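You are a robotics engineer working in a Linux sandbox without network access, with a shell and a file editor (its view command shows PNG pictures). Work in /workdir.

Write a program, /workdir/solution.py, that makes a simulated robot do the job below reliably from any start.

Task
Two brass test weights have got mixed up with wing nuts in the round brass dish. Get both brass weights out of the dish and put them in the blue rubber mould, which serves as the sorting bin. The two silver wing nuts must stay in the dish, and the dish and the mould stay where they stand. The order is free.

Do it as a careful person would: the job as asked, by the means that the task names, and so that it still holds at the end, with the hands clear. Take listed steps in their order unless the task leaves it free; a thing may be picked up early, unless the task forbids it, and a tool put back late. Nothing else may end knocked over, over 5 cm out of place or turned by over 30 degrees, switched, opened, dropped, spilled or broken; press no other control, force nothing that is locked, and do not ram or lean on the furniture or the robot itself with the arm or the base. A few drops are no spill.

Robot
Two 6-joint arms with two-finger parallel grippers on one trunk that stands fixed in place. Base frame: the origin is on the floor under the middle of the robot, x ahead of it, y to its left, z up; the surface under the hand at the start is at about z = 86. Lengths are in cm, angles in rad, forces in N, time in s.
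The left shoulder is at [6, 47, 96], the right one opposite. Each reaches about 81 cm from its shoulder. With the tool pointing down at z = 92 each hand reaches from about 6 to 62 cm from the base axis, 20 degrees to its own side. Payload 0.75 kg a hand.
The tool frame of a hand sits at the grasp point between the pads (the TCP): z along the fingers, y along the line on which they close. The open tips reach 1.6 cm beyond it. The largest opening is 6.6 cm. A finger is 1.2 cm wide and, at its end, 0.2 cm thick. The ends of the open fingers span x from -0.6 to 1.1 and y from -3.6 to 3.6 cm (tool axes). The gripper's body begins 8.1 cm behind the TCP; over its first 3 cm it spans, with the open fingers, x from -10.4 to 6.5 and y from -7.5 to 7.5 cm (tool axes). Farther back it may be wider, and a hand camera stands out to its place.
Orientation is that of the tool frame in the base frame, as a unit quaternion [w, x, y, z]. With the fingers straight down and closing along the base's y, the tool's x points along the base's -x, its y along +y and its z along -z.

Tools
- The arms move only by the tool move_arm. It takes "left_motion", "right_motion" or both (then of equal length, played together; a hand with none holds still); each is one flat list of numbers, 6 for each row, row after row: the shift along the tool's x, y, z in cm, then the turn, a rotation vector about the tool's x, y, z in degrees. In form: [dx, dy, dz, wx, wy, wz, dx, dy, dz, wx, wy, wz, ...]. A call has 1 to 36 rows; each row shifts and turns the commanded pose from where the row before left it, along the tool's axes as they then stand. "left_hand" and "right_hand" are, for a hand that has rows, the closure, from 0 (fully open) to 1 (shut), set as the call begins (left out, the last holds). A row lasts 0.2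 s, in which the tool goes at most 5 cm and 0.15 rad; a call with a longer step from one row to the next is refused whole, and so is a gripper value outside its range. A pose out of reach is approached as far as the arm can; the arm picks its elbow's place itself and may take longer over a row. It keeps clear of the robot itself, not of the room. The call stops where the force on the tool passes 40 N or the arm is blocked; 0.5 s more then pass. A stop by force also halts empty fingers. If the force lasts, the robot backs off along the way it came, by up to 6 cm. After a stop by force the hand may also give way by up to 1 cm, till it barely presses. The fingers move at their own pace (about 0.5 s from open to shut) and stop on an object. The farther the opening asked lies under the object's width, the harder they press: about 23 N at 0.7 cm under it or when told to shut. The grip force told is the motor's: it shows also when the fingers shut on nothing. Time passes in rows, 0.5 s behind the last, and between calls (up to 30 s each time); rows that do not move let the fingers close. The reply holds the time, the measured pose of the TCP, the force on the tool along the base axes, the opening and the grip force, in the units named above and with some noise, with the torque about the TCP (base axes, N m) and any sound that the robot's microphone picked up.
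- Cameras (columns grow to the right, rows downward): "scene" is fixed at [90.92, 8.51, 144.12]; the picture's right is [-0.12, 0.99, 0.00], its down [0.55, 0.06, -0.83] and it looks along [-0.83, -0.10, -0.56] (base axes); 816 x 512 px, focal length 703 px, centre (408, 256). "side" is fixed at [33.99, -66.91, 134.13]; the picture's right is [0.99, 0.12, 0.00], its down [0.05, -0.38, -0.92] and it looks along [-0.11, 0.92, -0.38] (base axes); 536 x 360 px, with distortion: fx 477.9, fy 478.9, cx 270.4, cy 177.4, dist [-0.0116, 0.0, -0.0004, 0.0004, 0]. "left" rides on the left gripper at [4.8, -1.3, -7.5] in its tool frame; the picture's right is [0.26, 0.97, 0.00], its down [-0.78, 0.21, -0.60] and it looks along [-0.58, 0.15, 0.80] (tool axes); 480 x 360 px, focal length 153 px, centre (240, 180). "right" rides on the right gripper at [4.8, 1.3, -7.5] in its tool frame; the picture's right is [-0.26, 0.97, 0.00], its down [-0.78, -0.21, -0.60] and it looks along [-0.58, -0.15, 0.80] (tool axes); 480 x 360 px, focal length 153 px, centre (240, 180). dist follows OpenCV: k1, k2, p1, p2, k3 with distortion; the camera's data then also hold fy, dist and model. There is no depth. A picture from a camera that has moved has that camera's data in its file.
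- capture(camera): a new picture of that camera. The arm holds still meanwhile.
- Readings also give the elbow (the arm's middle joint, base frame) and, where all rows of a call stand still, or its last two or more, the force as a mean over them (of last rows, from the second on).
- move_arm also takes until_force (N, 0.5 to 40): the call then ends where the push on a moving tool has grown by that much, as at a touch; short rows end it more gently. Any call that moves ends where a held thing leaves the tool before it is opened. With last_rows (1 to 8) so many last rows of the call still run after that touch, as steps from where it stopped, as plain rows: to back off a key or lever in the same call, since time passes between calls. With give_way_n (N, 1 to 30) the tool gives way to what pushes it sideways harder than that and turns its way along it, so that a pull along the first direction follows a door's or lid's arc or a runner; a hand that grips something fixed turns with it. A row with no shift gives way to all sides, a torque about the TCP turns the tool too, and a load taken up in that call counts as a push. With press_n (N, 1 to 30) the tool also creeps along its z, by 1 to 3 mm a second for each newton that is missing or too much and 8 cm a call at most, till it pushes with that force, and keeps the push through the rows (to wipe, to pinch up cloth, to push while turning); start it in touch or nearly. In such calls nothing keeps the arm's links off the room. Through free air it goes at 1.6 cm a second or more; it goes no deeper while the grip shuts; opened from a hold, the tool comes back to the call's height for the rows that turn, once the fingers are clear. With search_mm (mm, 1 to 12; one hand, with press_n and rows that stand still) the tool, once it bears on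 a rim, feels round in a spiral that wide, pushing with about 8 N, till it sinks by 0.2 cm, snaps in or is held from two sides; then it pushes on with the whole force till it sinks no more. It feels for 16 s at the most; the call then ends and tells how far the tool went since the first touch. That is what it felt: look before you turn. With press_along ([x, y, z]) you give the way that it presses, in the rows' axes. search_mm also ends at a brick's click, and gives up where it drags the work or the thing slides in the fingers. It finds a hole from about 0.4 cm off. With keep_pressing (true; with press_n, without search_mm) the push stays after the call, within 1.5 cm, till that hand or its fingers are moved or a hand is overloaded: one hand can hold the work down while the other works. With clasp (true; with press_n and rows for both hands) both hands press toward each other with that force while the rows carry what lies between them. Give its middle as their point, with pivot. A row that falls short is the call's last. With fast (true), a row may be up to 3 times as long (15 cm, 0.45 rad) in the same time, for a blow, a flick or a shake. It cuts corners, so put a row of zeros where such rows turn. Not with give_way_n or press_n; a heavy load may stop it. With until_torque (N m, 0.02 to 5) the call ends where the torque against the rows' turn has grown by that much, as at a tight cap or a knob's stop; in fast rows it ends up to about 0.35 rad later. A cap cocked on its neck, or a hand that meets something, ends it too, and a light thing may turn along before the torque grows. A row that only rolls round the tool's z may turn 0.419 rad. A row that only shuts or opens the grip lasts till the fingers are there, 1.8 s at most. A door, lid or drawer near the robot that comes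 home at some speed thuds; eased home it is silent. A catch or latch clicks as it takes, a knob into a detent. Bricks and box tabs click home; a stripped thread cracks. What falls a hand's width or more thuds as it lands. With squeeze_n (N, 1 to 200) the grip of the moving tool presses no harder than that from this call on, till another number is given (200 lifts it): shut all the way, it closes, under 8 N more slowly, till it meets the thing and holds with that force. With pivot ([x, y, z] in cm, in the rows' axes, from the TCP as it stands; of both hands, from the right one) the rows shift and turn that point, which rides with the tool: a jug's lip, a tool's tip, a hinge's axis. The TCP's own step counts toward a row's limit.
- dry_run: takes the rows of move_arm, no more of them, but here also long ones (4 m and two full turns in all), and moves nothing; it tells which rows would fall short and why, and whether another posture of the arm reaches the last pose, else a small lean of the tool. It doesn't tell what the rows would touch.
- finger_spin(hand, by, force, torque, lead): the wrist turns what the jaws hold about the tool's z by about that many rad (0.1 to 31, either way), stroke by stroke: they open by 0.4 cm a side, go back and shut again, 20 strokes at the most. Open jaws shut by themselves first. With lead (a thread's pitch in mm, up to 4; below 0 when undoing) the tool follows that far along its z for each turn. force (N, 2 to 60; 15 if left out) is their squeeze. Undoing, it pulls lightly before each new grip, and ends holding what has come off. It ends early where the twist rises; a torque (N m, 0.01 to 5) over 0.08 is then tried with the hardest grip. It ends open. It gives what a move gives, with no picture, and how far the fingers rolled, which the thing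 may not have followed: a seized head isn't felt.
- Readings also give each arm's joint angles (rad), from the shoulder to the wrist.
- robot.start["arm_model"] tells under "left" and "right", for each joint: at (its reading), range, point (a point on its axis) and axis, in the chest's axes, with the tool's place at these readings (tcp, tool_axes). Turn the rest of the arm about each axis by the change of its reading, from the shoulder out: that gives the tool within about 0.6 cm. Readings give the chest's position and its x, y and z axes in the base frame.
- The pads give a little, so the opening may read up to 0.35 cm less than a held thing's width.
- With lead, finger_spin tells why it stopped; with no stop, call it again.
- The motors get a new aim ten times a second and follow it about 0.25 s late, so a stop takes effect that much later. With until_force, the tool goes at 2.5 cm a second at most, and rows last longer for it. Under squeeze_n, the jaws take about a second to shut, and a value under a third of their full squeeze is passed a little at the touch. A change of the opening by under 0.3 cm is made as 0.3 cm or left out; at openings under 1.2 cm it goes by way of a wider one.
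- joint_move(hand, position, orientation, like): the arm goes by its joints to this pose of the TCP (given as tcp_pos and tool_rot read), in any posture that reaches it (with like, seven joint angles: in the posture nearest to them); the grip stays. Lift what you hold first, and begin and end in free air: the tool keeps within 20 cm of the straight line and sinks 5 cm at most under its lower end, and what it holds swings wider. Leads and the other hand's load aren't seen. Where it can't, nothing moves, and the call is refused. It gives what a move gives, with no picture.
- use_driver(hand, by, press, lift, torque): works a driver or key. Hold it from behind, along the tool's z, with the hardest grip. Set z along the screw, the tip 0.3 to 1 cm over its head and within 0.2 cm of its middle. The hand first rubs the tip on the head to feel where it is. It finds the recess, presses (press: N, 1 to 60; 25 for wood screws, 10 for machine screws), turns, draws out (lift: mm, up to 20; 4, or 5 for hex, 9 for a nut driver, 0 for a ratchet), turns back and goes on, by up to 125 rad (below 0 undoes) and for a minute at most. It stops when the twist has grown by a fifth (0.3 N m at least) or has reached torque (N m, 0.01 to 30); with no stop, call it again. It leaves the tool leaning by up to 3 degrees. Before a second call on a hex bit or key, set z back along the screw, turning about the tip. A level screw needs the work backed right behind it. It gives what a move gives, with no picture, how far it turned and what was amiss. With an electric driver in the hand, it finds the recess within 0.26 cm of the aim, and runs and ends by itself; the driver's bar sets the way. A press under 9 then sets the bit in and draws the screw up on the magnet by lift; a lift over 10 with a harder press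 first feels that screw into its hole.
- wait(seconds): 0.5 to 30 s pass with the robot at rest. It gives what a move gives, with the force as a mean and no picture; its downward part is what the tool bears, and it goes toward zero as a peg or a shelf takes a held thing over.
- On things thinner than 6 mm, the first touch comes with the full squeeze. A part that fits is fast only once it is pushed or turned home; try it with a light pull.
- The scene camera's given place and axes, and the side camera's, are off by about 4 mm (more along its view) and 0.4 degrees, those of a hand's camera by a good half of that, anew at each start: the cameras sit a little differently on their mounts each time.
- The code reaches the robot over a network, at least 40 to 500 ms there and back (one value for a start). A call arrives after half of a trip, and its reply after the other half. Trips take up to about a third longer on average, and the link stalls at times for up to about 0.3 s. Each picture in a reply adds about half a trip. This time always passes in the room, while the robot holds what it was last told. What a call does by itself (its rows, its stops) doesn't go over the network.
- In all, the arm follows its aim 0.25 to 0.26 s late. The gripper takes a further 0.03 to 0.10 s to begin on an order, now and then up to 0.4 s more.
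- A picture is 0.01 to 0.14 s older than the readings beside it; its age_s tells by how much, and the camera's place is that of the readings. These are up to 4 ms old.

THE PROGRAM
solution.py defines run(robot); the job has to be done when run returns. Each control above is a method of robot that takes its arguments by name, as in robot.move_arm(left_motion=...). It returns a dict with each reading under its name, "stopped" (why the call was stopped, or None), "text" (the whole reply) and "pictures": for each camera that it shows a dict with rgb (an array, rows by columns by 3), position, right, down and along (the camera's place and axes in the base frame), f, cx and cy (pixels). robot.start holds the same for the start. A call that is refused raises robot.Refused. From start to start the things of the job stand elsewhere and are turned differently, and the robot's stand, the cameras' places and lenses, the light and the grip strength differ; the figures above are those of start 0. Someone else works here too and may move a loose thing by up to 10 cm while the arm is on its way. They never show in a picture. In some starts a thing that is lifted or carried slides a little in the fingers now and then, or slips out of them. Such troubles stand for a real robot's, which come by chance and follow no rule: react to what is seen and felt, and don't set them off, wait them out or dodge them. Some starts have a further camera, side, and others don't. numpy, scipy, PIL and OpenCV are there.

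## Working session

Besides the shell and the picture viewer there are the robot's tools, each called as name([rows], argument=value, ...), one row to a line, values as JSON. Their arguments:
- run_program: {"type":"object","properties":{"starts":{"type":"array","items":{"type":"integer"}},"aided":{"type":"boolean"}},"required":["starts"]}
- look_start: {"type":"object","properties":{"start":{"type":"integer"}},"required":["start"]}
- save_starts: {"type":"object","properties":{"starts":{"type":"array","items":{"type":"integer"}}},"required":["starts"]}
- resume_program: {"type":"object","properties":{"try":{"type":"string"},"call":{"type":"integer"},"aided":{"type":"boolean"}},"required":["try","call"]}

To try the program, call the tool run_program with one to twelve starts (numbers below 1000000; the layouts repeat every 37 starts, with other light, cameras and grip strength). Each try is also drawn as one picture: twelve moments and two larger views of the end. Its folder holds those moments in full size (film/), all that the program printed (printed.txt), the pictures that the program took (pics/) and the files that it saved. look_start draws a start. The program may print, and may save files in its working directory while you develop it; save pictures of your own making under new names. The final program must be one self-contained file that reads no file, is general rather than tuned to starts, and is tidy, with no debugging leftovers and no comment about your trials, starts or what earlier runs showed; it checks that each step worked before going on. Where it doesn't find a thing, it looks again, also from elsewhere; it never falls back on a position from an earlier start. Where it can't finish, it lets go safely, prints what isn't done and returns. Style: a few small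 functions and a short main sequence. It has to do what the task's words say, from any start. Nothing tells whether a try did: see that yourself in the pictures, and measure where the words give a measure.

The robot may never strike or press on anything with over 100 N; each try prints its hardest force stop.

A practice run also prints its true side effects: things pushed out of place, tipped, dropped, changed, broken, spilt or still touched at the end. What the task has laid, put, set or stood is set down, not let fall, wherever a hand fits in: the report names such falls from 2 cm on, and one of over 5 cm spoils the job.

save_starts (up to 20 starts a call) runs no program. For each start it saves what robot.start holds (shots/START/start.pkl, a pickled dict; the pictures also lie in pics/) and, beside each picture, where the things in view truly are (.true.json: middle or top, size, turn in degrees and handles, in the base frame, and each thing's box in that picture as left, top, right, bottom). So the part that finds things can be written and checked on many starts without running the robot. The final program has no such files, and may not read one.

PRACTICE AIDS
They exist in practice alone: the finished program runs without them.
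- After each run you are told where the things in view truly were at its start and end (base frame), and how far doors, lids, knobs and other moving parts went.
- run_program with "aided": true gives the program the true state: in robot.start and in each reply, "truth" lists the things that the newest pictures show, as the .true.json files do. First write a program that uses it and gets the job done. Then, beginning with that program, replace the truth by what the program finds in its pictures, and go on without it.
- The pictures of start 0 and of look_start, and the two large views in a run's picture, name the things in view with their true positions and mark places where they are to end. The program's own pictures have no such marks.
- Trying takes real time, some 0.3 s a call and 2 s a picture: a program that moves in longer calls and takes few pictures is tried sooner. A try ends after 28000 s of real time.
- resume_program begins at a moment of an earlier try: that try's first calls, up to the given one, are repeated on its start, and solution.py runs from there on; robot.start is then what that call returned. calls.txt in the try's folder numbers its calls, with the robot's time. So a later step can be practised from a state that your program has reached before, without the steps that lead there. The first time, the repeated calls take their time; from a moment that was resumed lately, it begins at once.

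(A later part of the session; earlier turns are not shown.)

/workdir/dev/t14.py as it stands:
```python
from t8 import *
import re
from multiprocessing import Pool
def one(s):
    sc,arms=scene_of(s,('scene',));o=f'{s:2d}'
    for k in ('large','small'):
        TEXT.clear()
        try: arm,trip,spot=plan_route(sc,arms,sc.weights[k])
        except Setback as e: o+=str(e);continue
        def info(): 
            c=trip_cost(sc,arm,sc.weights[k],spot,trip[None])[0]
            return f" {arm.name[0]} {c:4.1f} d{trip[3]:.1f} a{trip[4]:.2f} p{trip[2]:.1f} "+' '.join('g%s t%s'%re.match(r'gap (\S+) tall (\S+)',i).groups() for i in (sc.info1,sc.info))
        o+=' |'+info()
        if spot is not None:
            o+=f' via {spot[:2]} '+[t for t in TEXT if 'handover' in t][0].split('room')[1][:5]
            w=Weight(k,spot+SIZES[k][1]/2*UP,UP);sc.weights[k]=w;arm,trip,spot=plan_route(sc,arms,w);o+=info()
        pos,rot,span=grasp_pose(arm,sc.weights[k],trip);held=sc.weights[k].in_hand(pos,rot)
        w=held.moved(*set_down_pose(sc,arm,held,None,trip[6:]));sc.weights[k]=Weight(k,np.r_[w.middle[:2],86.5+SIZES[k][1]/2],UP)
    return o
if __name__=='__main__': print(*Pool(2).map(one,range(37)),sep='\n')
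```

run_program(starts=[2,12,32,20], aided=true)

```text
start 2: the program ran to its end; ended at 207 s after 154 calls; force stops 0; side effects: none; picture: runs/020_start2/film.png
truly, at the start (base frame, cm): middle test weight middle [57.1, -6.6, 88.0], turned 3.0 degrees; soap mould middle [43.8, 5.6, 88.5], turned 30.0 degrees; large test weight middle [52.2, -10.8, 88.2], turned 3.0 degrees; workshop rag middle [44.4, -31.9, 86.1], its own corners [[37.6, -41.6, 86.1], [52.3, -40.3, 86.1], [51.0, -22.6, 86.1], [36.3, -24.0, 86.2]], 100% lying open; diesel injector middle [43.4, 28.8, 92.5], turned 3.0 degrees; wing nut middle [52.0, -6.3, 87.2], turned 3.0 degrees; brass dish middle [54.7, -8.7, 88.9], turned 3.0 degrees; diesel injector middle [43.2, 32.8, 92.5], turned 3.0 degrees; wing nut middle [57.3, -11.1, 87.2], turned 3.0 degrees; diesel injector middle [43.0, 36.8, 92.5], turned 3.0 degrees; injector rack middle [43.1, 34.8, 88.0], turned 3.0 degrees; blow booth door middle [65.5, -33.4, 97.7], turned to 0.0 degrees (shut 0.0, open 105.0); diesel injector middle [42.8, 40.8, 92.5], turned 3.0 degrees; vice crank middle [30.4, -55.9, 94.3], turned to 0.0 degrees (shut 0.0, open 360.0); bench vice jaw middle [41.8, -55.4, 94.3], slid to 0.0 (shut 0.0, open 5.6); battery charger switch middle [70.1, -8.0, 90.5], turned to -0.0 degrees (shut 0.0, open 70.0)
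truly, at the end (base frame, cm): middle test weight middle [43.0, 6.5, 88.1], turned 34.0 degrees; soap mould middle [43.8, 5.6, 88.5], turned 30.0 degrees; large test weight middle [40.6, 3.8, 88.3], turned -4.0 degrees; diesel injector middle [43.2, 32.8, 92.5], turned 3.0 degrees; diesel injector middle [43.0, 36.8, 92.5], turned 3.0 degrees; diesel injector middle [43.4, 28.8, 92.5], turned 3.0 degrees; vice crank middle [30.4, -55.9, 94.3], turned to 0.0 degrees (shut 0.0, open 360.0); injector rack middle [43.1, 34.8, 88.0], turned 3.0 degrees; workshop rag middle [44.4, -31.9, 86.1], its own corners [[37.6, -41.6, 86.1], [52.3, -40.3, 86.1], [51.0, -22.6, 86.1], [36.3, -24.0, 86.2]], 100% lying open; bench vice jaw middle [41.8, -55.4, 94.3], slid to 0.0 (shut 0.0, open 5.6); rusty pipe nipple middle [41.2, 54.5, 87.3], turned 93.0 degrees; rusty coach bolt middle [40.3, 60.2, 86.9], turned 93.0 degrees; blow booth door middle [65.5, -33.4, 97.7], turned to 0.0 degrees (shut 0.0, open 105.0); rusty hinge strap middle [40.6, 66.7, 86.4], turned 93.0 degrees; wing nut middle [51.2, -6.1, 87.2], turned 8.0 degrees; brass dish middle [54.7, -8.7, 88.9], turned 3.0 degrees
truly, parts that move: blow booth door turns from 0 (shut) to 105 (open) degrees: 0 at the start, 0 to 0 on the way, 0 at the end; vice crank turns from 0 (shut) to 360 (open) degrees: 0 at the start, 0 to 0 on the way, 0 at the end; bench vice jaw slides from 0 (shut) to 56 (open) mm: 0 at the start, 0 to 0 on the way, 0 at the end; battery charger switch turns from 0 (shut) to 70 (open) degrees: -0 at the start, -0 to -0 on the way, -0 at the end; injector tester pump lever turns from 0 (shut) to 40 (open) degrees: -0 at the start, -0 to -0 on the way, -0 at the end; pressure pipe union turns from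 0 (shut) to 85 (open) degrees: 85 at the start, 85 to 85 on the way, 85 at the end
asked [58. 46.] [([51.7, -7.3, 87.2], 46.0, 0), ([57.6, -10.3, 87.2], 45.0, 0)]
Both weights are in the mould.

start 12: the program ran to its end; ended at 555 s after 363 calls; force stops 0; side effects: wing nuts tipped; wing nuts was pushed out of place; picture: runs/020_start12/film.png
truly, at the start (base frame, cm): middle test weight middle [56.5, -5.5, 88.0], turned 7.0 degrees; soap mould middle [57.7, 5.4, 88.5], turned -166.0 degrees; large test weight middle [52.0, -10.0, 88.2], turned 7.0 degrees; diesel injector middle [41.2, 29.0, 92.5], turned 7.0 degrees; workshop rag middle [46.6, -31.5, 86.1], its own corners [[40.5, -41.6, 86.1], [55.1, -39.3, 86.1], [52.5, -21.8, 86.1], [37.9, -24.1, 86.2]], 100% lying open; wing nut middle [51.5, -5.6, 87.2], turned 7.0 degrees; brass dish middle [54.3, -7.8, 88.9], turned 7.0 degrees; diesel injector middle [40.8, 32.9, 92.5], turned 7.0 degrees; wing nut middle [57.1, -9.9, 87.2], turned 7.0 degrees; diesel injector middle [40.3, 36.9, 92.5], turned 7.0 degrees; injector rack middle [40.5, 34.9, 88.0], turned 7.0 degrees; diesel injector middle [39.8, 40.9, 92.5], turned 7.0 degrees; blow booth door middle [67.7, -31.5, 97.7], turned to 0.0 degrees (shut 0.0, open 105.0); vice crank middle [34.4, -56.4, 94.3], turned to 0.0 degrees (shut 0.0, open 360.0); bench vice jaw middle [45.7, -55.1, 94.3], slid to 0.0 (shut 0.0, open 5.6)
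truly, at the end (base frame, cm): middle test weight middle [60.9, 4.7, 88.1], turned 98.0 degrees; soap mould middle [57.7, 5.4, 88.5], turned -166.0 degrees; large test weight middle [56.6, 3.9, 88.3], turned 9.0 degrees; diesel injector middle [40.8, 32.9, 92.5], turned 7.0 degrees; diesel injector middle [40.3, 36.9, 92.5], turned 7.0 degrees; diesel injector middle [41.2, 29.0, 92.5], turned 7.0 degrees; diesel injector middle [39.8, 40.9, 92.5], turned 7.0 degrees; injector rack middle [40.5, 34.9, 88.0], turned 7.0 degrees; vice crank middle [34.4, -56.4, 94.3], turned to 0.0 degrees (shut 0.0, open 360.0); workshop rag middle [46.6, -31.5, 86.1], its own corners [[40.5, -41.6, 86.1], [55.1, -39.3, 86.1], [52.5, -21.8, 86.1], [37.9, -24.1, 86.2]], 100% lying open; rusty pipe nipple middle [37.2, 54.5, 87.3], turned 97.0 degrees; bench vice jaw middle [45.7, -55.1, 94.3], slid to 0.0 (shut 0.0, open 5.6); rusty coach bolt middle [36.0, 60.1, 86.9], turned 97.0 degrees; rusty hinge strap middle [35.8, 66.6, 86.4], turned 97.0 degrees; wing nut middle [48.6, -4.8, 87.0], turned 56.0 degrees; brass dish middle [53.0, -7.0, 88.9], turned 2.0 degrees
truly, parts that move: blow booth door turns from 0 (shut) to 105 (open) degrees: 0 at the start, 0 to 0 on the way, 0 at the end; vice crank turns from 0 (shut) to 360 (open) degrees: 0 at the start, 0 to 0 on the way, 0 at the end; bench vice jaw slides from 0 (shut) to 56 (open) mm: 0 at the start, 0 to 0 on the way, 0 at the end; injector tester pump lever turns from 0 (shut) to 40 (open) degrees: -0 at the start, -0 to -0 on the way, -0 at the end; battery charger switch turns from 0 (shut) to 70 (open) degrees: -0 at the start, -0 to -0 on the way, -0 at the end; pressure pipe union turns from 0 (shut) to 85 (open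) degrees: 85 at the start, 85 to 85 on the way, 85 at the end; gauge valve turns from 0 (shut) to 90 (open) degrees: 0 at the start, 0 to 0 on the way, 0 at the end
Looking again: the wing nut is no longer where it was.
Both weights are in the mould.
Not seen lying in the dish as before: a wing nut.

start 32: the program ran to its end; ended at 791 s after 482 calls; force stops 10, the hardest at 40 N; side effects: brass sieve was pushed out of place; picture: runs/020_start32/film.png
truly, at the start (base frame, cm): middle test weight middle [63.3, -5.1, 88.0], turned 5.0 degrees; soap mould middle [49.9, 10.9, 88.5], turned -43.0 degrees; large test weight middle [58.7, -9.5, 88.2], turned 5.0 degrees; vice crank middle [32.4, -56.1, 94.3], turned to 0.0 degrees (shut 0.0, open 360.0); bench vice jaw middle [43.7, -55.1, 94.3], slid to 0.0 (shut 0.0, open 5.6); mounting block middle [47.4, -78.8, 87.5], turned 19.0 degrees; diesel generator fuel cock middle [26.7, -79.1, 82.0], turned to -0.0 degrees (shut 0.0, open 90.0); diesel injector middle [41.7, 29.1, 92.5], turned 5.0 degrees; diesel generator tank lid middle [13.4, -91.5, 94.7], turned to -0.0 degrees (shut 0.0, open 100.0); diesel injector middle [41.3, 33.1, 92.5], turned 5.0 degrees; mounting block middle [55.4, -78.1, 87.5], turned 12.0 degrees; diesel injector middle [40.9, 37.1, 92.5], turned 5.0 degrees; injector rack middle [41.1, 35.1, 88.0], turned 5.0 degrees; diesel injector middle [40.6, 41.0, 92.5], turned 5.0 degrees; wing nut middle [58.3, -5.0, 87.2], turned 5.0 degrees; diesel generator ignition switch middle [17.1, -65.5, 69.5], turned to 0.0 degrees (shut 0.0, open 70.0)
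truly, at the end (base frame, cm): middle test weight middle [52.0, 10.2, 87.6], turned -42.0 degrees; soap mould middle [49.9, 10.9, 88.5], turned -43.0 degrees; large test weight middle [48.3, 11.2, 88.3], turned 113.0 degrees; diesel injector middle [41.3, 33.1, 92.5], turned 5.0 degrees; diesel injector middle [40.9, 37.1, 92.5], turned 5.0 degrees; diesel injector middle [41.7, 29.1, 92.5], turned 5.0 degrees; diesel injector middle [40.6, 41.0, 92.5], turned 5.0 degrees; injector rack middle [41.1, 35.1, 88.0], turned 5.0 degrees; vice crank middle [32.4, -56.1, 94.3], turned to 0.0 degrees (shut 0.0, open 360.0); workshop rag middle [45.3, -31.5, 86.1], its own corners [[39.0, -41.4, 86.1], [53.6, -39.5, 86.1], [51.4, -22.0, 86.1], [36.8, -23.9, 86.2]], 100% lying open; bench vice jaw middle [43.7, -55.1, 94.3], slid to 0.0 (shut 0.0, open 5.6); rusty pipe nipple middle [38.3, 54.7, 87.3], turned 95.0 degrees; rusty coach bolt middle [37.3, 60.3, 86.9], turned 95.0 degrees; rusty hinge strap middle [37.2, 66.9, 86.4], turned 95.0 degrees; brass dish middle [57.2, -16.0, 88.9], turned 12.0 degrees; blow booth door middle [66.4, -32.1, 97.7], turned to -0.0 degrees (shut 0.0, open 105.0)
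truly, parts that move: vice crank turns from 0 (shut) to 360 (open) degrees: 0 at the start, 0 to 0 on the way, 0 at the end; bench vice jaw slides from 0 (shut) to 56 (open) mm: 0 at the start, 0 to 0 on the way, 0 at the end; diesel generator fuel cock turns from 0 (shut) to 90 (open) degrees: -0 at the start, -0 to -0 on the way, -0 at the end; diesel generator tank lid turns from 0 (shut) to 100 (open) degrees: -0 at the start, -0 to -0 on the way, -0 at the end; diesel generator ignition switch turns from 0 (shut) to 70 (open) degrees: 0 at the start, 0 to 0 on the way, 0 at the end; blow booth door turns from 0 (shut) to 105 (open) degrees: 0 at the start, 0 to 0 on the way, -0 at the end; injector tester pump lever turns from 0 (shut) to 40 (open) degrees: -0 at the start, -0 to -0 on the way, -0 at the end; battery charger switch turns from 0 (shut) to 70 (open) degrees: -0 at the start, -0 to -0 on the way, -0 at the end
Looking again: the grip missed the weight's body.
Looking again: the weight slipped out.
Looking again: the fingers did not get round the weight.
Looking again: the fingers did not get round the weight.
Looking again: the fingers did not get round the weight.
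asked [ 70. -86.] [([59.5, -18.3, 87.2], -84.0, 0), ([55.1, -13.0, 87.2], 76.0, 0)]
Both weights are in the mould.

start 20: the program ran to its end; ended at 388 s after 211 calls; force stops 0; side effects: none; picture: runs/020_start20/film.png
truly, at the start (base frame, cm): middle test weight middle [47.8, -5.9, 88.0], turned -3.0 degrees; soap mould middle [47.5, 14.7, 88.5], turned -166.0 degrees; large test weight middle [42.6, -9.7, 88.2], turned -3.0 degrees; brass dish middle [45.2, -7.8, 88.9], turned -3.0 degrees; wing nut middle [42.8, -5.2, 87.2], turned -3.0 degrees; diesel injector middle [47.6, 24.3, 92.5], turned -3.0 degrees; wing nut middle [47.6, -10.4, 87.2], turned -3.0 degrees; diesel injector middle [47.8, 28.3, 92.5], turned -3.0 degrees; diesel injector middle [48.0, 32.3, 92.5], turned -3.0 degrees; workshop rag middle [43.1, -36.2, 86.1], its own corners [[35.4, -45.2, 86.1], [50.2, -45.3, 86.1], [50.4, -27.6, 86.1], [35.7, -27.5, 86.2]], 100% lying open; diesel injector middle [48.2, 36.3, 92.5], turned -3.0 degrees; injector rack middle [47.9, 30.3, 88.0], turned -3.0 degrees; blow booth door middle [63.9, -39.7, 97.7], turned to 0.0 degrees (shut 0.0, open 105.0); injector tester pump lever middle [73.7, 21.1, 109.9], turned to -0.0 degrees (shut 0.0, open 40.0); battery charger switch middle [70.8, -14.8, 90.5], turned to -0.0 degrees (shut 0.0, open 70.0)
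truly, at the end (base frame, cm): middle test weight middle [48.2, 16.4, 88.1], turned 48.0 degrees; soap mould middle [47.5, 14.7, 88.5], turned -166.0 degrees; large test weight middle [46.2, 13.1, 88.3], turned 27.0 degrees; diesel injector middle [48.0, 32.3, 92.5], turned -3.0 degrees; diesel injector middle [47.8, 28.3, 92.5], turned -3.0 degrees; diesel injector middle [48.2, 36.3, 92.5], turned -3.0 degrees; workshop rag middle [43.1, -36.2, 86.1], its own corners [[35.4, -45.2, 86.1], [50.2, -45.3, 86.1], [50.4, -27.6, 86.1], [35.7, -27.5, 86.2]], 100% lying open; vice crank middle [26.9, -58.8, 94.3], turned to 0.0 degrees (shut 0.0, open 360.0); diesel injector middle [47.6, 24.3, 92.5], turned -3.0 degrees; injector rack middle [47.9, 30.3, 88.0], turned -3.0 degrees; bench vice jaw middle [38.3, -59.4, 94.3], slid to 0.0 (shut 0.0, open 5.6); rusty pipe nipple middle [47.8, 50.1, 87.3], turned 87.0 degrees; brass dish middle [45.3, -8.0, 88.9], turned -3.0 degrees; wing nut middle [43.7, -6.8, 87.2], turned -2.0 degrees; rusty coach bolt middle [47.5, 55.9, 86.9], turned 88.0 degrees; wing nut middle [48.4, -10.9, 87.2], turned -13.0 degrees
truly, parts that move: blow booth door turns from 0 (shut) to 105 (open) degrees: 0 at the start, 0 to 0 on the way, 0 at the end; injector tester pump lever turns from 0 (shut) to 40 (open) degrees: -0 at the start, -0 to -0 on the way, -0 at the end; battery charger switch turns from 0 (shut) to 70 (open) degrees: -0 at the start, -0 to -0 on the way, -0 at the end; vice crank turns from 0 (shut) to 360 (open) degrees: 0 at the start, 0 to 0 on the way, 0 at the end; bench vice jaw slides from 0 (shut) to 56 (open) mm: 0 at the start, 0 to 0 on the way, 0 at the end; pressure pipe union turns from 0 (shut) to 85 (open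) degrees: 85 at the start, 85 to 85 on the way, 85 at the end
asked [ 37. -57.] [([42.7, -6.3, 87.2], 37.0, 0), ([47.6, -11.5, 87.2], -48.0, 0)]
Both weights are in the mould.
```

```bash
cd /workdir; grep -v "err \|found" runs/020_start32/dbg.txt | cut -c1-230 | head -150
```

```text
      dish [60.46 -8.06] level 0.16 [-0.1 -0.1] score 0.96
      mould [49.05 10.29  2.4 ] level 0.21 [0. 0.] score 0.95
  inspect dish [60.46 -8.06 86.4 ] right 0.0 missing ['large', 'small']
      dish [61.11 -7.74] level -0.43 [-3.5 -1.6] score 1.04
TRIP large [58.58 -9.92 87.67] [-0. -0.  1.]
    trip right to None cost 24.2: [ 6. 20. -1.] [1.45 0.78 0.55] gap -0.11 tall 0.0 stretch 58.6 pos [58.54 -9.96 89.85] -> [-5. 40.] [ 1.02  1.31  1.47 -1.55] gap 0.67 tall 0.0 stretch 58.5 pos [50.17  8.35 91.46]
    handover [39. -3. 86.] cost 0.2 room 8.5 gap 12.8
    trip right to [39. -3. 86.] cost 16.8: [ 6. 20.  1.] [1.49 0.81 0.49] gap -0.13 tall 0.0 stretch 58.7 pos [58.51 -9.98 89.81] -> [-6. 18.] [1.2  0.33 1.76 0.88] gap 0.73 tall 0.0 stretch 50.0 pos [38.98 -3.02 89.79]
    trip left to None cost 1.6: [-15.  14.  -2.] [1.7  2.04 0.4 ] gap 0.81 tall 0.0 stretch 56.5 pos [38.98 -3.02 88.16] -> [84. 13.] [ 1.2   0.26 -0.07  1.82] gap 0.66 tall 0.0 stretch 56.4 pos [48.98 12.11 88.95]
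    trip right to None cost 8.7: [-8. 34. -0.] [1.69 1.33 0.45] gap 1.39 tall 0.0 stretch 44.0 pos [38.61 -3.39 88.79] -> [-6. 42.] [ 1.2   1.3   1.78 -0.56] gap 0.52 tall 0.0 stretch 58.6 pos [50.41  9.27 90.67]
    ROUTE right None [99.7, 24.2, 24.4]
    at +6.5: [ 58.6  -10.32  96.23] stretch 58.46 t 21.8
      dish [61.17 -7.68] level -0.63 [-3.4 -1.9] score 1.08
      track large by [-0.01 -0.08  0.08] axis [-0.01 -0.    1.  ] score 0.89
    trip right to None cost 28.9: [ 7. 21. -1.] [1.43 0.89 0.57] gap -0.15 tall 0.0 stretch 58.6 pos [58.6  -9.97 89.83] -> [-6. 41.] [ 1.04  1.09  1.59 -1.36] gap 0.60 tall 0.0 stretch 58.6 pos [50.32  8.59 91.16]
    at +3.0: [ 58.7  -10.12  92.97] stretch 58.66 t 26.7
      dish [61.13 -7.81] level -0.77 [-3.7 -2.3] score 1.10
      track large by [-0.04  0.05  0.06] axis [-0.01 -0.    1.  ] score 0.88
    at +1.0: [ 58.51 -10.12  90.73] stretch 58.59 t 28.6
      dish [61.04 -7.92] level -0.82 [-3.7 -2.5] score 0.97
      hidden
    at +0.0: [ 58.48 -10.18  90.3 ] stretch 58.63 t 32.1
      dish [60.82 -7.96] level -0.81 [-3.3 -2.2] score 0.94
      hidden
    miss [0.28 0.02 0.42]
    gripped 0.0 span 2.54 held [1.07 0.16 2.27] [-0.35  0.01 -0.94]
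SETBACK the grip missed the weight's body
      dish [60.03 -8.84] level 0.13 [-0.1 -0. ] score 0.98
      mould [49.06 10.29  2.4 ] level 0.20 [0. 0.] score 0.94
  inspect dish [60.03 -8.84 86.4 ] right -0.9 missing ['large', 'small']
      dish [60.52 -8.72] level -0.19 [-3.2 -1.8] score 0.95
TRIP small [62.68 -6.43 87.52] [-0. -0.  1.]
    trip right to None cost 13.1: [-2. 34. -1.] [1.6  0.86 0.44] gap 0.40 tall 0.0 stretch 58.8 pos [62.25 -6.73 89.33] -> [-7. 43.] [ 1.2   1.33  1.98 -0.39] gap 0.59 tall 0.0 stretch 58.6 pos [50.55  9.4  90.79]
    handover [39. -3. 86.] cost 0.2 room 8.5 gap 12.8
    trip right to [39. -3. 86.] cost 8.3: [-1. 34.  0.] [1.7  0.95 0.41] gap 0.33 tall 0.0 stretch 58.8 pos [62.24 -6.74 89.23] -> [ 3. 30.] [ 1.2   0.32 -2.13  3.39] gap 0.72 tall 0.0 stretch 45.3 pos [38.73 -3.4  89.22]
    trip left to None cost 1.5: [ 0. 14. -1.] [1.66 1.71 0.4 ] gap 0.78 tall 0.0 stretch 56.1 pos [38.97 -3.02 88.14] -> [86. 15.] [1.2  0.29 0.04 1.96] gap 0.69 tall 0.0 stretch 56.5 pos [49.09 12.25 88.93]
    trip right to None cost 8.8: [-3. 36. -0.] [1.63 1.2  0.43] gap 1.16 tall 0.0 stretch 43.0 pos [38.6  -3.49 88.55] -> [-5. 43.] [ 1.05  1.37  2.16 -0.38] gap 0.46 tall 0.0 stretch 58.6 pos [50.75  9.41 90.45]
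    ROUTE right None [118.2, 13.1, 15.8]
    at +6.5: [62.21 -7.06 95.77] stretch 58.48 t 67.6
      dish [60.65 -8.78] level -0.47 [-5.  -1.7] score 0.96
      track small by [ 0.2   0.12 -0.12] axis [-0.01 -0.    1.  ] score 0.85
    trip right to None cost 18.8: [-4. 34.  1.] [1.56 0.87 0.46] gap 0.26 tall 0.0 stretch 58.8 pos [62.57 -6.65 89.21] -> [-6. 42.] [ 1.15  1.27  2.04 -0.58] gap 0.61 tall 0.0 stretch 58.6 pos [50.64  9.24 90.74]
    at +3.0: [62.91 -6.94 92.33] stretch 58.75 t 70.4
      dish [60.84 -8.52] level -0.46 [-3.8 -2.1] score 0.91
      track small by [ 0.04 -0.04 -0.1 ] axis [-0.01 -0.01  1.  ] score 0.94
    at +1.0: [63.07 -6.3  90.79] stretch 59.50 t 74.1
      track small by [-0.19 -0.04  0.14] axis [-0.02 -0.01  1.  ] score 1.08
    at +0.0: [62.75 -6.38 89.36] stretch 59.35 t 76.7
      track small by [ 0.01 -0.01  0.03] axis [-0.03 -0.02  1.  ] score 0.78
    miss [0.13 0.09 0.07]
    gripped 2.1 span 2.10 held [ 0.76 -0.01  1.76] [-0.53 -0.   -0.85]
    STOP 59.20813942819192 stopped in row 5 (right hand): the force on the tool passed its limit at 40 N (the readings are from after the stop); the commanded pose is now the measured one [13.8, 9.0, 5.2] 80.8
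    STOP 59.183167277434265 stopped in row 3 (right hand): the force on the tool passed its limit at 40 N (the readings are from after the stop); the commanded pose is now the measured one [-24.0, -17.7, -5.2] 82.1
    STOP 58.99853887660111 stopped in row 3 (right hand): the force on the tool passed its limit at 40 N (the readings are from after the stop); the commanded pose is now the measured one [-12.2, -9.4, -1.0] 83.4
    at +6.5: [62.7  -6.18 96.06] stretch 59.00 t 83.4
    set down right at None cost 5.8: [-6. 43.] [ 1.2   1.22  1.86 -0.64] gap 0.62 tall 0.0 stretch 58.6 pos [50.57  9.28 90.81]
    STOP 59.3757538220562 stopped in row 1 (right hand): the held thing left the tool; the commanded pose is now the measured one [18.3, 14.5, 6.5] 86.7
SETBACK the weight slipped out
      dish [60.16 -8.96] level 0.13 [-0.2 -0.1] score 0.93
      mould [49.13 10.2   2.39] level 0.21 [-0. -0.] score 0.95
  inspect dish [60.16 -8.96 86.4 ] right -0.9 missing ['large', 'small']
      dish [60.52 -8.83] level -0.12 [-3.4 -1.6] score 0.90
TRIP large [58.32 -8.75 87.65] [-0.01 -0.    1.  ]
    trip right to None cost 19.4: [-34.  26.   0.] [1.23 1.06 0.5 ] gap -0.03 tall 0.0 stretch 58.6 pos [58.08 -8.76 89.52] -> [-6. 42.] [ 1.05  1.18  1.72 -0.87] gap 0.60 tall 0.0 stretch 58.5 pos [50.48  8.94 90.98]
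    handover [39. -3. 86.] cost 0.2 room 8.5 gap 12.8
    trip left to None cost 1.6: [ 8. 13. -0.] [1.65 2.07 0.4 ] gap 0.78 tall 0.0 stretch 56.7 pos [38.99 -2.96 88.13] -> [-92.  12.] [ 1.2   0.26 -1.93 -0.02] gap 0.66 tall 0.0 stretch 56.8 pos [47.18 10.16 88.92]
    trip right to None cost 8.5: [22. 36. -0.] [1.54 1.48 0.45] gap 1.23 tall 0.0 stretch 44.2 pos [38.81 -3.5  88.63] -> [-6. 43.] [ 1.15  1.32  1.85 -0.08] gap 0.53 tall 0.0 stretch 58.7 pos [50.53  9.65 90.5 ]
    trip right to [39. -3. 86.] cost 13.1: [-30.  24.   1.] [0.95 1.11 0.45] gap 0.01 tall 0.0 stretch 58.6 pos [58.08 -8.78 89.46] -> [ 7. 21.] [1.2  0.34 1.06 1.17] gap 0.74 tall 0.0 stretch 48.8 pos [38.91 -3.16 89.49]
    trip left to None cost 1.6: [ 5. 13.  0.] [1.68 1.99 0.38] gap 0.85 tall 0.0 stretch 56.7 pos [38.99 -3.05 88.2 ] -> [85. 12.] [ 1.2   0.3  -0.08  1.8 ] gap 0.70 tall 0.0 stretch 56.6 pos [49.06 12.02 89.02]
    trip right to None cost 8.5: [22. 36. -0.] [1.54 1.48 0.45] gap 1.23 tall 0.0 stretch 44.1 pos [38.83 -3.6  88.63] -> [-6. 43.] [ 1.15  1.32  1.85 -0.08] gap 0.53 tall 0.0 stretch 58.7 pos [50.53  9.65 90.5 ]
    ROUTE right None [77.7, 19.4, 84.0, 20.7]
    at +6.5: [57.99 -8.82 95.9 ] stretch 58.44 t 120.2
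      dish [60.6  -8.73] level -0.28 [-3.9 -2. ] score 0.94
      track large by [ 0.03 -0.02 -0.12] axis [-0.01 -0.    1.  ] score 0.80
    trip right to None cost 25.0: [-28.  24.  -3.] [1.2  1.05 0.56] gap -0.02 tall 0.0 stretch 58.6 pos [58.29 -8.68 89.45] -> [-5. 41.] [ 1.12  1.32  1.5  -1.25] gap 0.65 tall 0.0 stretch 58.6 pos [50.32  8.62 91.2 ]
    at +3.0: [58.27 -8.63 92.29] stretch 58.42 t 122.8
      dish [60.63 -8.64] level -0.36 [-3.9 -2.1] score 0.85
      track large by [ 0.13 -0.02 -0.1 ] axis [-0.02 -0.    1.  ] score 0.83
    at +1.0: [58.59 -8.57 90.38] stretch 58.96 t 124.6
      dish [60.62 -8.61] level -0.35 [-4.1 -2.8] score 0.87
      track large by [ 0.07 -0.03  0.01] axis [-0.03 -0.    1.  ] score 0.87
    at +0.0: [58.59 -8.63 89.37] stretch 59.01 t 126.4
      dish [62.05 -7.93] level -0.43 [-2.8 -5.9] score 0.91
      hidden
    miss [-1.35 -0.7  -0.08]
SETBACK the fingers did not get round the weight
      dish [60.07 -8.98] level 0.15 [-0.2 -0. ] score 0.92
      mould [49.05 10.29  2.4 ] level 0.21 [0. 0.] score 0.94
  inspect dish [60.07 -8.98 86.4 ] right 0.9 missing ['large', 'small']
      dish [61.35 -8.54] level -0.25 [-4.5 -1.5] score 1.03
  inspect mould [49.05 10.29 86.5 ] left 0.9 missing ['small']
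      mould [50.19 10.95  2.32] level 0.44 [-1.8  1.3] score 1.07
      dish [60.27 -8.85] level 0.13 [-0.1 -0.2] score 1.02
      mould [49.21 10.28  2.39] level 0.19 [ 0.  -0.1] score 1.04
      dish [60.2  -8.54] level 0.04 [ 0.1 -0. ] score 0.99
      mould [49.45  9.85  2.43] level 0.02 [ 0. -0.] score 0.70
TRIP small [ 61.51 -12.83  87.5 ] [-1. -0.  0.]
    trip right to None cost 30.7: [-31.  38. -19.] [1.07 0.68 1.1 ] gap -0.40 tall 0.0 stretch 58.7 pos [ 61.39 -12.32  88.96] -> [-3. 43.] [ 1.09  1.16  1.45 -0.63] gap 0.54 tall 0.0 stretch 58.6 pos [51.19  9.54 90.35]
    handover [39. -2. 86.] cost 0.0 room 9.1 gap 12.0
    trip right to [39. -2. 86.] cost 25.6: [-29.  37. -19.] [0.93 0.72 1.1 ] gap -0.38 tall 0.0 stretch 58.7 pos [ 61.42 -12.33  88.93] -> [ 5. 37.] [ 1.2   0.35  0.79 -3.27] gap 0.75 tall 0.0 stretch 44.6 pos [39.34 -1.48 88.95]
    trip left to None cost 3.1: [-68.   8.   5.] [1.68 0.93 0.42] gap 0.62 tall 0.0 stretch 57.5 pos [39.19 -1.53 88.11] -> [-92.   7.] [ 1.19  0.28 -1.95  0.29] gap 0.68 tall 0.0 stretch 57.0 pos [47.83 10.5  88.86]
    trip right to None cost 10.6: [ 3. 40. -2.] [1.5  0.88 0.7 ] gap 0.77 tall 0.0 stretch 43.0 pos [39.09 -1.81 88.19] -> [-4. 43.] [ 1.2   1.48  1.81 -0.59] gap 0.40 tall 0.0 stretch 58.7 pos [51.36  9.36 90.16]
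    ROUTE right None [184.6, 30.7, 34.7]
    at +6.5: [ 61.28 -10.46  94.8 ] stretch 58.68 t 173.8
      dish [60.73 -8.77] level 0.21 [-4.5 -1.6] score 1.03
      track small by [-0.14 -0.15 -0.13] axis [-1.   -0.06 -0.05] score 0.70
    trip right to None cost 39.3: [-23.  34. -21.] [1.08 0.6  1.08] gap -0.47 tall 0.0 stretch 58.8 pos [ 61.82 -12.61  88.89] -> [-3. 41.] [ 1.11  1.26  2.   -0.34] gap 0.52 tall 0.0 stretch 58.6 pos [50.83  8.88 90.61]
    at +3.0: [ 61.47 -11.3   91.69] stretch 58.79 t 176.8
      dish [60.64 -8.59] level 0.14 [-3.9 -1. ] score 0.85
      track small by [ 0.21 -0.07 -0.11] axis [1.   0.08 0.05] score 0.93
    at +1.0: [ 62.03 -12.09  90.11] stretch 58.92 t 180.8
      track small by [ 0.4  -0.02 -0.14] axis [1.   0.07 0.06] score 0.83
    at +0.0: [ 62.39 -12.17  89.87] stretch 59.15 t 184.7
      track small by [-0.03 -0.16 -0.02] axis [1.   0.06 0.07] score 0.82
    miss [0.08 0.51 1.25]
SETBACK the fingers did not get round the weight
      dish [60.09 -9.76] level 0.13 [-0.1 -0.2] score 0.91
      mould [49.05 10.29  2.4 ] level 0.21 [0. 0.] score 0.95
  inspect dish [60.09 -9.76 86.4 ] right 0.0 missing ['large', 'small']
      dish [60.57 -9.49] level -0.36 [-3.8 -1.1] score 0.99
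TRIP small [ 61.5  -14.07  87.5 ] [1.   0.05 0.01]
    trip right to None cost 38.0: [-27.  35. -21.] [0.93 0.57 1.1 ] gap -0.39 tall 0.0 stretch 58.7 pos [ 61.46 -13.46  89.05] -> [-6. 42.] [ 1.05  1.28  2.14 -0.39] gap 0.51 tall 0.0 stretch 58.7 pos [50.56  9.24 90.63]
    handover [39. -3. 86.] cost 0.2 room 8.5 gap 12.8
    trip right to [39. -3. 86.] cost 32.4: [-26.  34. -22.] [0.95 0.73 1.1 ] gap -0.47 tall 0.0 stretch 58.7 pos [ 61.48 -13.51  88.9 ] -> [ 2. 34.] [ 1.2   0.35 -3.8   3.79] gap 0.75 tall 0.0 stretch 43.4 pos [38.59 -3.55 88.93]
    trip left to None cost 3.9: [-70.   6.   9.] [1.64 0.93 0.38] gap 0.51 tall 0.0 stretch 57.9 pos [38.34 -3.63 88.09] -> [-90.   6.] [ 1.2   0.33 -0.38  1.86] gap 0.70 tall 0.0 stretch 56.6 pos [48.09 11.45 88.88]
    trip right to None cost 11.2: [ 0. 37. -0.] [1.64 0.9  0.75] gap 0.82 tall 0.0 stretch 41.9 pos [38.35 -3.86 88.23] -> [-6. 42.] [ 1.01  1.46  2.42 -0.21] gap 0.32 tall 0.0 stretch 58.7 pos [50.68  9.23 90.2 ]
    ROUTE right None [249.9, 38.0, 42.4]
    at +6.5: [ 61.29 -11.24  94.92] stretch 58.76 t 217.7
      dish [60.51 -9.68] level 0.20 [-4.4 -1.5] score 1.04
      track small by [ 0.11  0.18 -0.15] axis [1.   0.07 0.03] score 0.84
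    trip right to None cost 41.5: [-27.  34. -20.] [0.93 0.65 1.1 ] gap -0.36 tall 0.0 stretch 58.8 pos [ 61.55 -13.52  88.84] -> [-6. 41.] [ 1.07  1.33  1.98 -0.32] gap 0.54 tall 0.0 stretch 58.6 pos [50.43  9.32 90.65]
    at +3.0: [ 61.66 -12.33  91.96] stretch 58.71 t 220.6
      dish [60.56 -9.57] level 0.16 [-4.1 -1.7] score 0.90
      track small by [ 0.14 -0.11 -0.11] axis [1.   0.04 0.06] score 0.90
    at +1.0: [ 61.67 -13.06  89.84] stretch 59.01 t 222.4
      track small by [0.11 0.03 0.04] axis [1.   0.05 0.07] score 0.84
    at +0.0: [ 62.17 -12.98  89.52] stretch 59.17 t 226.3
      track small by [ 0.22 -0.07 -0.08] axis [1.   0.05 0.08] score 0.85
    miss [0.1  0.59 0.83]
SETBACK the fingers did not get round the weight
      dish [ 59.88 -10.6 ] level 0.15 [-0.1 -0.2] score 0.89
      mould [49.13 10.21  2.4 ] level 0.21 [-0. -0.] score 0.95
  inspect dish [ 59.88 -10.6   86.4 ] right -0.9 missing ['large', 'small']
      dish [ 60.1  -10.44] level 0.04 [-3.1 -1. ] score 0.98
TRIP small [ 61.08 -14.77  87.49] [1.   0.07 0.  ]
    trip right to None cost 39.1: [-26.  32. -21.] [0.88 0.77 1.1 ] gap -0.24 tall 0.0 stretch 58.7 pos [ 61.14 -14.24  88.87] -> [-6. 43.] [ 0.93  1.37 -0.44  1.73] gap 0.43 tall 0.0 stretch 58.7 pos [48.09 11.3  90.59]
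    handover [39. -3. 86.] cost 0.2 room 8.5 gap 12.8
    trip right to [39. -3. 86.] cost 31.1: [-26.  32. -21.] [0.89 0.84 1.09] gap -0.27 tall 0.0 stretch 58.7 pos [ 61.14 -14.27  88.8 ] -> [-6. 31.] [ 1.19  0.32  3.56 -1.78] gap 0.72 tall 0.0 stretch 44.5 pos [38.59 -3.44 88.78]
    trip left to None cost 4.0: [-76.   4.  10.] [1.61 0.94 0.38] gap 0.48 tall 0.0 stretch 57.8 pos [38.22 -3.59 88.07] -> [-90.   4.] [ 1.2   0.27 -0.38  1.85] gap 0.67 tall 0.0 stretch 56.6 pos [48.13 11.33 88.81]
    trip right to None cost 12.5: [-95. -21.   0.] [1.59 0.91 0.41] gap 0.72 tall 0.0 stretch 55.1 pos [39.57 -3.79 87.83] -> [-6. 47.] [1.2  1.5  0.28 1.9 ] gap 0.43 tall 0.0 stretch 58.6 pos [49.34 11.74 90.29]
```

```bash
cd /workdir/dev; time python3 t14.py
```

```text
 0 | l  5.0 d1.6 a0.43 p1.3 g0.51 t0.0 g0.67 t0.0 | l  8.7 d1.1 a0.47 p1.0 g0.28 t0.0 g0.52 t0.0
 1 | r  5.6 d1.6 a0.42 p1.4 g0.59 t1.2 g0.73 t0.0 via [45. -1.]  6.0  l  4.8 d1.8 a0.42 p1.7 g0.88 t0.0 g0.61 t0.0 | r  2.1 d1.7 a0.37 p1.4 g0.61 t0.0 g0.73 t0.0 via [45. -1.]  6.0  l  7.0 d1.1 a0.42 p1.6 g1.31 t0.0 g0.56 t0.0
 2 | r 10.1 d1.1 a0.50 p1.3 g0.42 t0.0 g0.46 t0.0 | r  7.2 d1.1 a0.46 p1.6 g1.02 t0.0 g0.41 t0.0
 3 | r  5.2 d1.5 a0.45 p1.4 g0.60 t0.0 g0.59 t0.0 | r  4.3 d1.3 a0.41 p1.6 g0.94 t0.0 g0.55 t0.0
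 4 | r  6.0 d1.6 a0.49 p1.1 g0.32 t0.0 g0.73 t0.0 via [39.  3.]  6.0  l  1.0 d2.0 a0.39 p1.7 g0.91 t0.0 g0.68 t0.0 | r  1.9 d1.7 a0.40 p1.6 g0.75 t0.0 g0.72 t0.0 via [39.  3.]  6.0  l  1.8 d1.4 a0.40 p1.7 g1.18 t0.0 g0.61 t0.0
 5 | r  3.4 d2.0 a0.41 p1.4 g0.67 t0.0 g0.73 t0.0 via [38.  3.]  6.0  l  5.9 d1.4 a0.46 p1.6 g1.39 t0.0 g0.50 t0.0 | r  9.9 d1.0 a0.46 p1.6 g0.79 t0.0 g0.43 t0.0
 6 | r 13.0 d1.6 a0.47 p1.2 g0.59 t2.0 g0.67 t1.3 | r  4.8 d1.4 a0.41 p1.6 g0.79 t0.0 g0.60 t0.0
 7 | r 22.0 d1.1 a0.58 p1.2 g0.22 t0.0 g0.36 t0.0 | r 17.5 d0.9 a0.48 p1.7 g0.80 t0.0 g0.19 t0.0
 8 | r  7.2 d1.4 a0.43 p1.3 g0.70 t0.0 g0.42 t0.0 | r  5.9 d1.2 a0.41 p1.6 g0.76 t0.0 g0.48 t0.0
 9 | r 14.3 d1.5 a0.49 p1.4 g0.63 t4.0 g0.47 t0.0 | r  8.2 d1.1 a0.42 p1.5 g0.68 t0.0 g0.40 t0.0
10 | r 29.6 d1.1 a0.65 p1.0 g-0.19 t4.0 g0.42 t0.0 | r 10.0 d1.8 a0.34 p1.2 g0.10 t0.0 g0.74 t0.0 via [41. -1.]  8.5  l  4.4 d1.4 a0.41 p1.6 g0.97 t0.0 g0.60 t0.0
11 | r  1.8 d2.1 a0.45 p1.3 g0.61 t0.0 g0.71 t0.0 via [39. -3.]  5.8  l  2.6 d2.0 a0.40 p1.7 g0.81 t0.0 g0.61 t0.0 | r  8.6 d1.1 a0.43 p1.6 g0.68 t0.0 g0.43 t0.0
12 | r  5.9 d1.2 a0.45 p1.4 g0.37 t0.0 g0.71 t0.0 via [39.  2.]  8.5  l  5.0 d1.8 a0.42 p1.7 g0.91 t0.0 g0.61 t0.0 | r  1.8 d1.7 a0.40 p1.6 g0.75 t0.0 g0.73 t0.0 via [39.  2.]  8.5  l  7.3 d1.1 a0.44 p1.6 g1.28 t0.0 g0.50 t0.0
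13 | r 11.4 d1.2 a0.46 p1.2 g0.33 t2.0 g0.51 t0.0 | r  5.8 d1.3 a0.42 p1.7 g0.80 t0.0 g0.43 t0.0
14 | r  5.3 d2.0 a0.43 p1.6 g0.67 t0.0 g0.63 t2.0 | r  4.1 d1.5 a0.41 p1.6 g0.86 t0.0 g0.61 t0.0
15 | r  5.7 d1.6 a0.48 p1.1 g0.31 t0.0 g0.70 t0.0 via [41. -1.]  4.5  l  1.0 d2.0 a0.39 p1.7 g0.87 t0.0 g0.67 t0.0 | r  9.1 d1.0 a0.43 p1.7 g1.03 t0.0 g0.39 t0.1
16 | r  8.8 d1.2 a0.46 p1.2 g0.22 t0.0 g0.73 t0.0 via [44.  3.]  7.8  l  1.0 d2.0 a0.40 p1.7 g0.88 t0.0 g0.69 t0.0 | r  2.8 d1.5 a0.40 p1.7 g0.71 t0.0 g0.73 t0.0 via [44.  3.]  7.8  l  2.1 d1.4 a0.41 p1.7 g1.10 t0.0 g0.60 t0.0
17 | r  4.4 d2.0 a0.43 p1.3 g0.59 t2.0 g0.71 t0.0 via [40. -6.]  7.0  l  2.5 d1.8 a0.41 p1.7 g0.99 t0.0 g0.63 t0.0 | r  7.6 d1.2 a0.43 p1.7 g0.80 t0.0 g0.48 t0.0
18 | r  4.7 d1.6 a0.44 p1.6 g0.58 t0.0 g0.70 t2.0 | r  5.4 d1.1 a0.40 p1.4 g0.68 t0.0 g0.61 t2.0
19 | r 10.1 d1.1 a0.47 p1.2 g0.26 t0.0 g0.71 t0.0 via [44.  7.]  5.8  l  5.4 d1.7 a0.40 p1.7 g1.07 t0.0 g0.61 t0.0 | r  2.6 d1.4 a0.39 p1.7 g0.72 t0.0 g0.71 t0.0 via [44.  7.]  5.8  l  7.6 d1.1 a0.43 p1.7 g1.29 t0.0 g0.48 t0.0
20 | r  3.5 d2.0 a0.42 p1.5 g0.63 t0.0 g0.73 t0.0 via [39.  3.]  5.0  l  1.0 d2.1 a0.39 p1.6 g0.81 t0.0 g0.68 t0.0 | r  0.9 d1.7 a0.40 p1.7 g0.77 t0.0 g0.72 t0.0 via [39.  3.]  5.0  l  2.3 d1.7 a0.41 p1.7 g0.85 t0.0 g0.58 t0.0
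21 | r  6.3 d1.7 a0.43 p1.5 g0.59 t2.0 g0.68 t0.0 | r  3.1 d1.5 a0.41 p1.6 g0.76 t0.0 g0.62 t0.0
22 | r  1.2 d2.0 a0.44 p1.5 g0.70 t0.0 g0.68 t0.0 | r  2.4 d1.2 a0.43 p1.7 g0.92 t0.0 g0.58 t0.0
23 | r  8.9 d1.6 a0.49 p1.1 g0.44 t2.0 g0.69 t0.0 | r  4.0 d1.5 a0.41 p1.6 g0.80 t0.0 g0.57 t0.0
24 | l  1.9 d2.0 a0.40 p1.7 g0.77 t0.0 g0.75 t0.0 | l  3.9 d1.3 a0.43 p1.3 g0.60 t0.0 g0.57 t0.0
25 | l  3.6 d2.0 a0.39 p1.3 g0.58 t0.0 g0.69 t0.0 | l  4.2 d1.2 a0.42 p1.5 g0.61 t0.0 g0.59 t0.0
26 | l  5.3 d1.6 a0.42 p1.3 g0.39 t0.0 g0.75 t0.0 | r  4.7 d1.3 a0.41 p1.6 g0.94 t0.0 g0.52 t0.0
27 | r 10.4 d1.6 a0.42 p1.6 g0.63 t1.2 g0.58 t0.0 | r  5.2 d1.3 a0.42 p1.7 g0.89 t0.0 g0.54 t0.0
28 | r  2.3 d2.0 a0.43 p1.4 g0.60 t0.0 g0.71 t0.0 via [41. -1.]  7.0  l  1.2 d2.0 a0.40 p1.7 g0.90 t0.0 g0.68 t0.0 | r  6.9 d1.3 a0.42 p1.6 g0.88 t0.0 g0.55 t0.0
29 | r  2.9 d1.6 a0.45 p1.6 g0.66 t0.0 g0.63 t0.0 | r  2.9 d1.4 a0.38 p1.7 g0.80 t0.0 g0.63 t0.0
30 | r  5.3 d1.6 a0.42 p1.5 g0.54 t2.0 g0.70 t0.0 via [39.  2.]  6.0  l  2.9 d1.9 a0.41 p1.7 g0.88 t0.0 g0.60 t0.0 | r  1.3 d1.7 a0.39 p1.6 g0.75 t0.0 g0.73 t0.0 via [39.  2.]  6.0  l  3.6 d1.5 a0.39 p1.7 g1.00 t0.0 g0.63 t0.0
31 | r  4.4 d1.7 a0.45 p1.4 g0.74 t0.0 g0.60 t0.0 | r  3.1 d1.5 a0.39 p1.3 g0.68 t0.0 g0.56 t0.0
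32 | r 15.6 d1.1 a0.58 p1.0 g-0.13 t0.0 g0.74 t0.0 via [39. -3.]  8.5  l  1.5 d2.0 a0.41 p1.7 g0.86 t0.0 g0.68 t0.0 | r 18.3 d1.0 a0.41 p1.2 g0.13 t0.0 g0.35 t0.0
33 | r  4.2 d1.6 a0.47 p1.3 g0.42 t0.0 g0.74 t0.0 via [39.  2.]  8.0  l  5.4 d1.5 a0.42 p1.6 g1.35 t0.0 g0.43 t0.0 | r 12.2 d1.0 a0.47 p1.7 g0.79 t0.0 g0.38 t0.0
34 | r  7.3 d1.2 a0.40 p1.5 g0.50 t0.0 g0.48 t0.0 | r  5.7 d1.2 a0.39 p1.7 g0.96 t0.0 g0.48 t0.0
35 | r 11.7 d1.1 a0.53 p1.3 g0.41 t0.0 g0.66 t0.0 | r  6.5 d1.2 a0.42 p1.7 g0.85 t0.0 g0.56 t0.0
36 | r  5.1 d2.0 a0.44 p1.5 g0.62 t0.0 g0.62 t0.0 | r  5.7 d1.3 a0.44 p1.7 g0.79 t0.0 g0.59 t2.0
real	3m14.773s
user	5m52.687s
sys	0m5.323s
```

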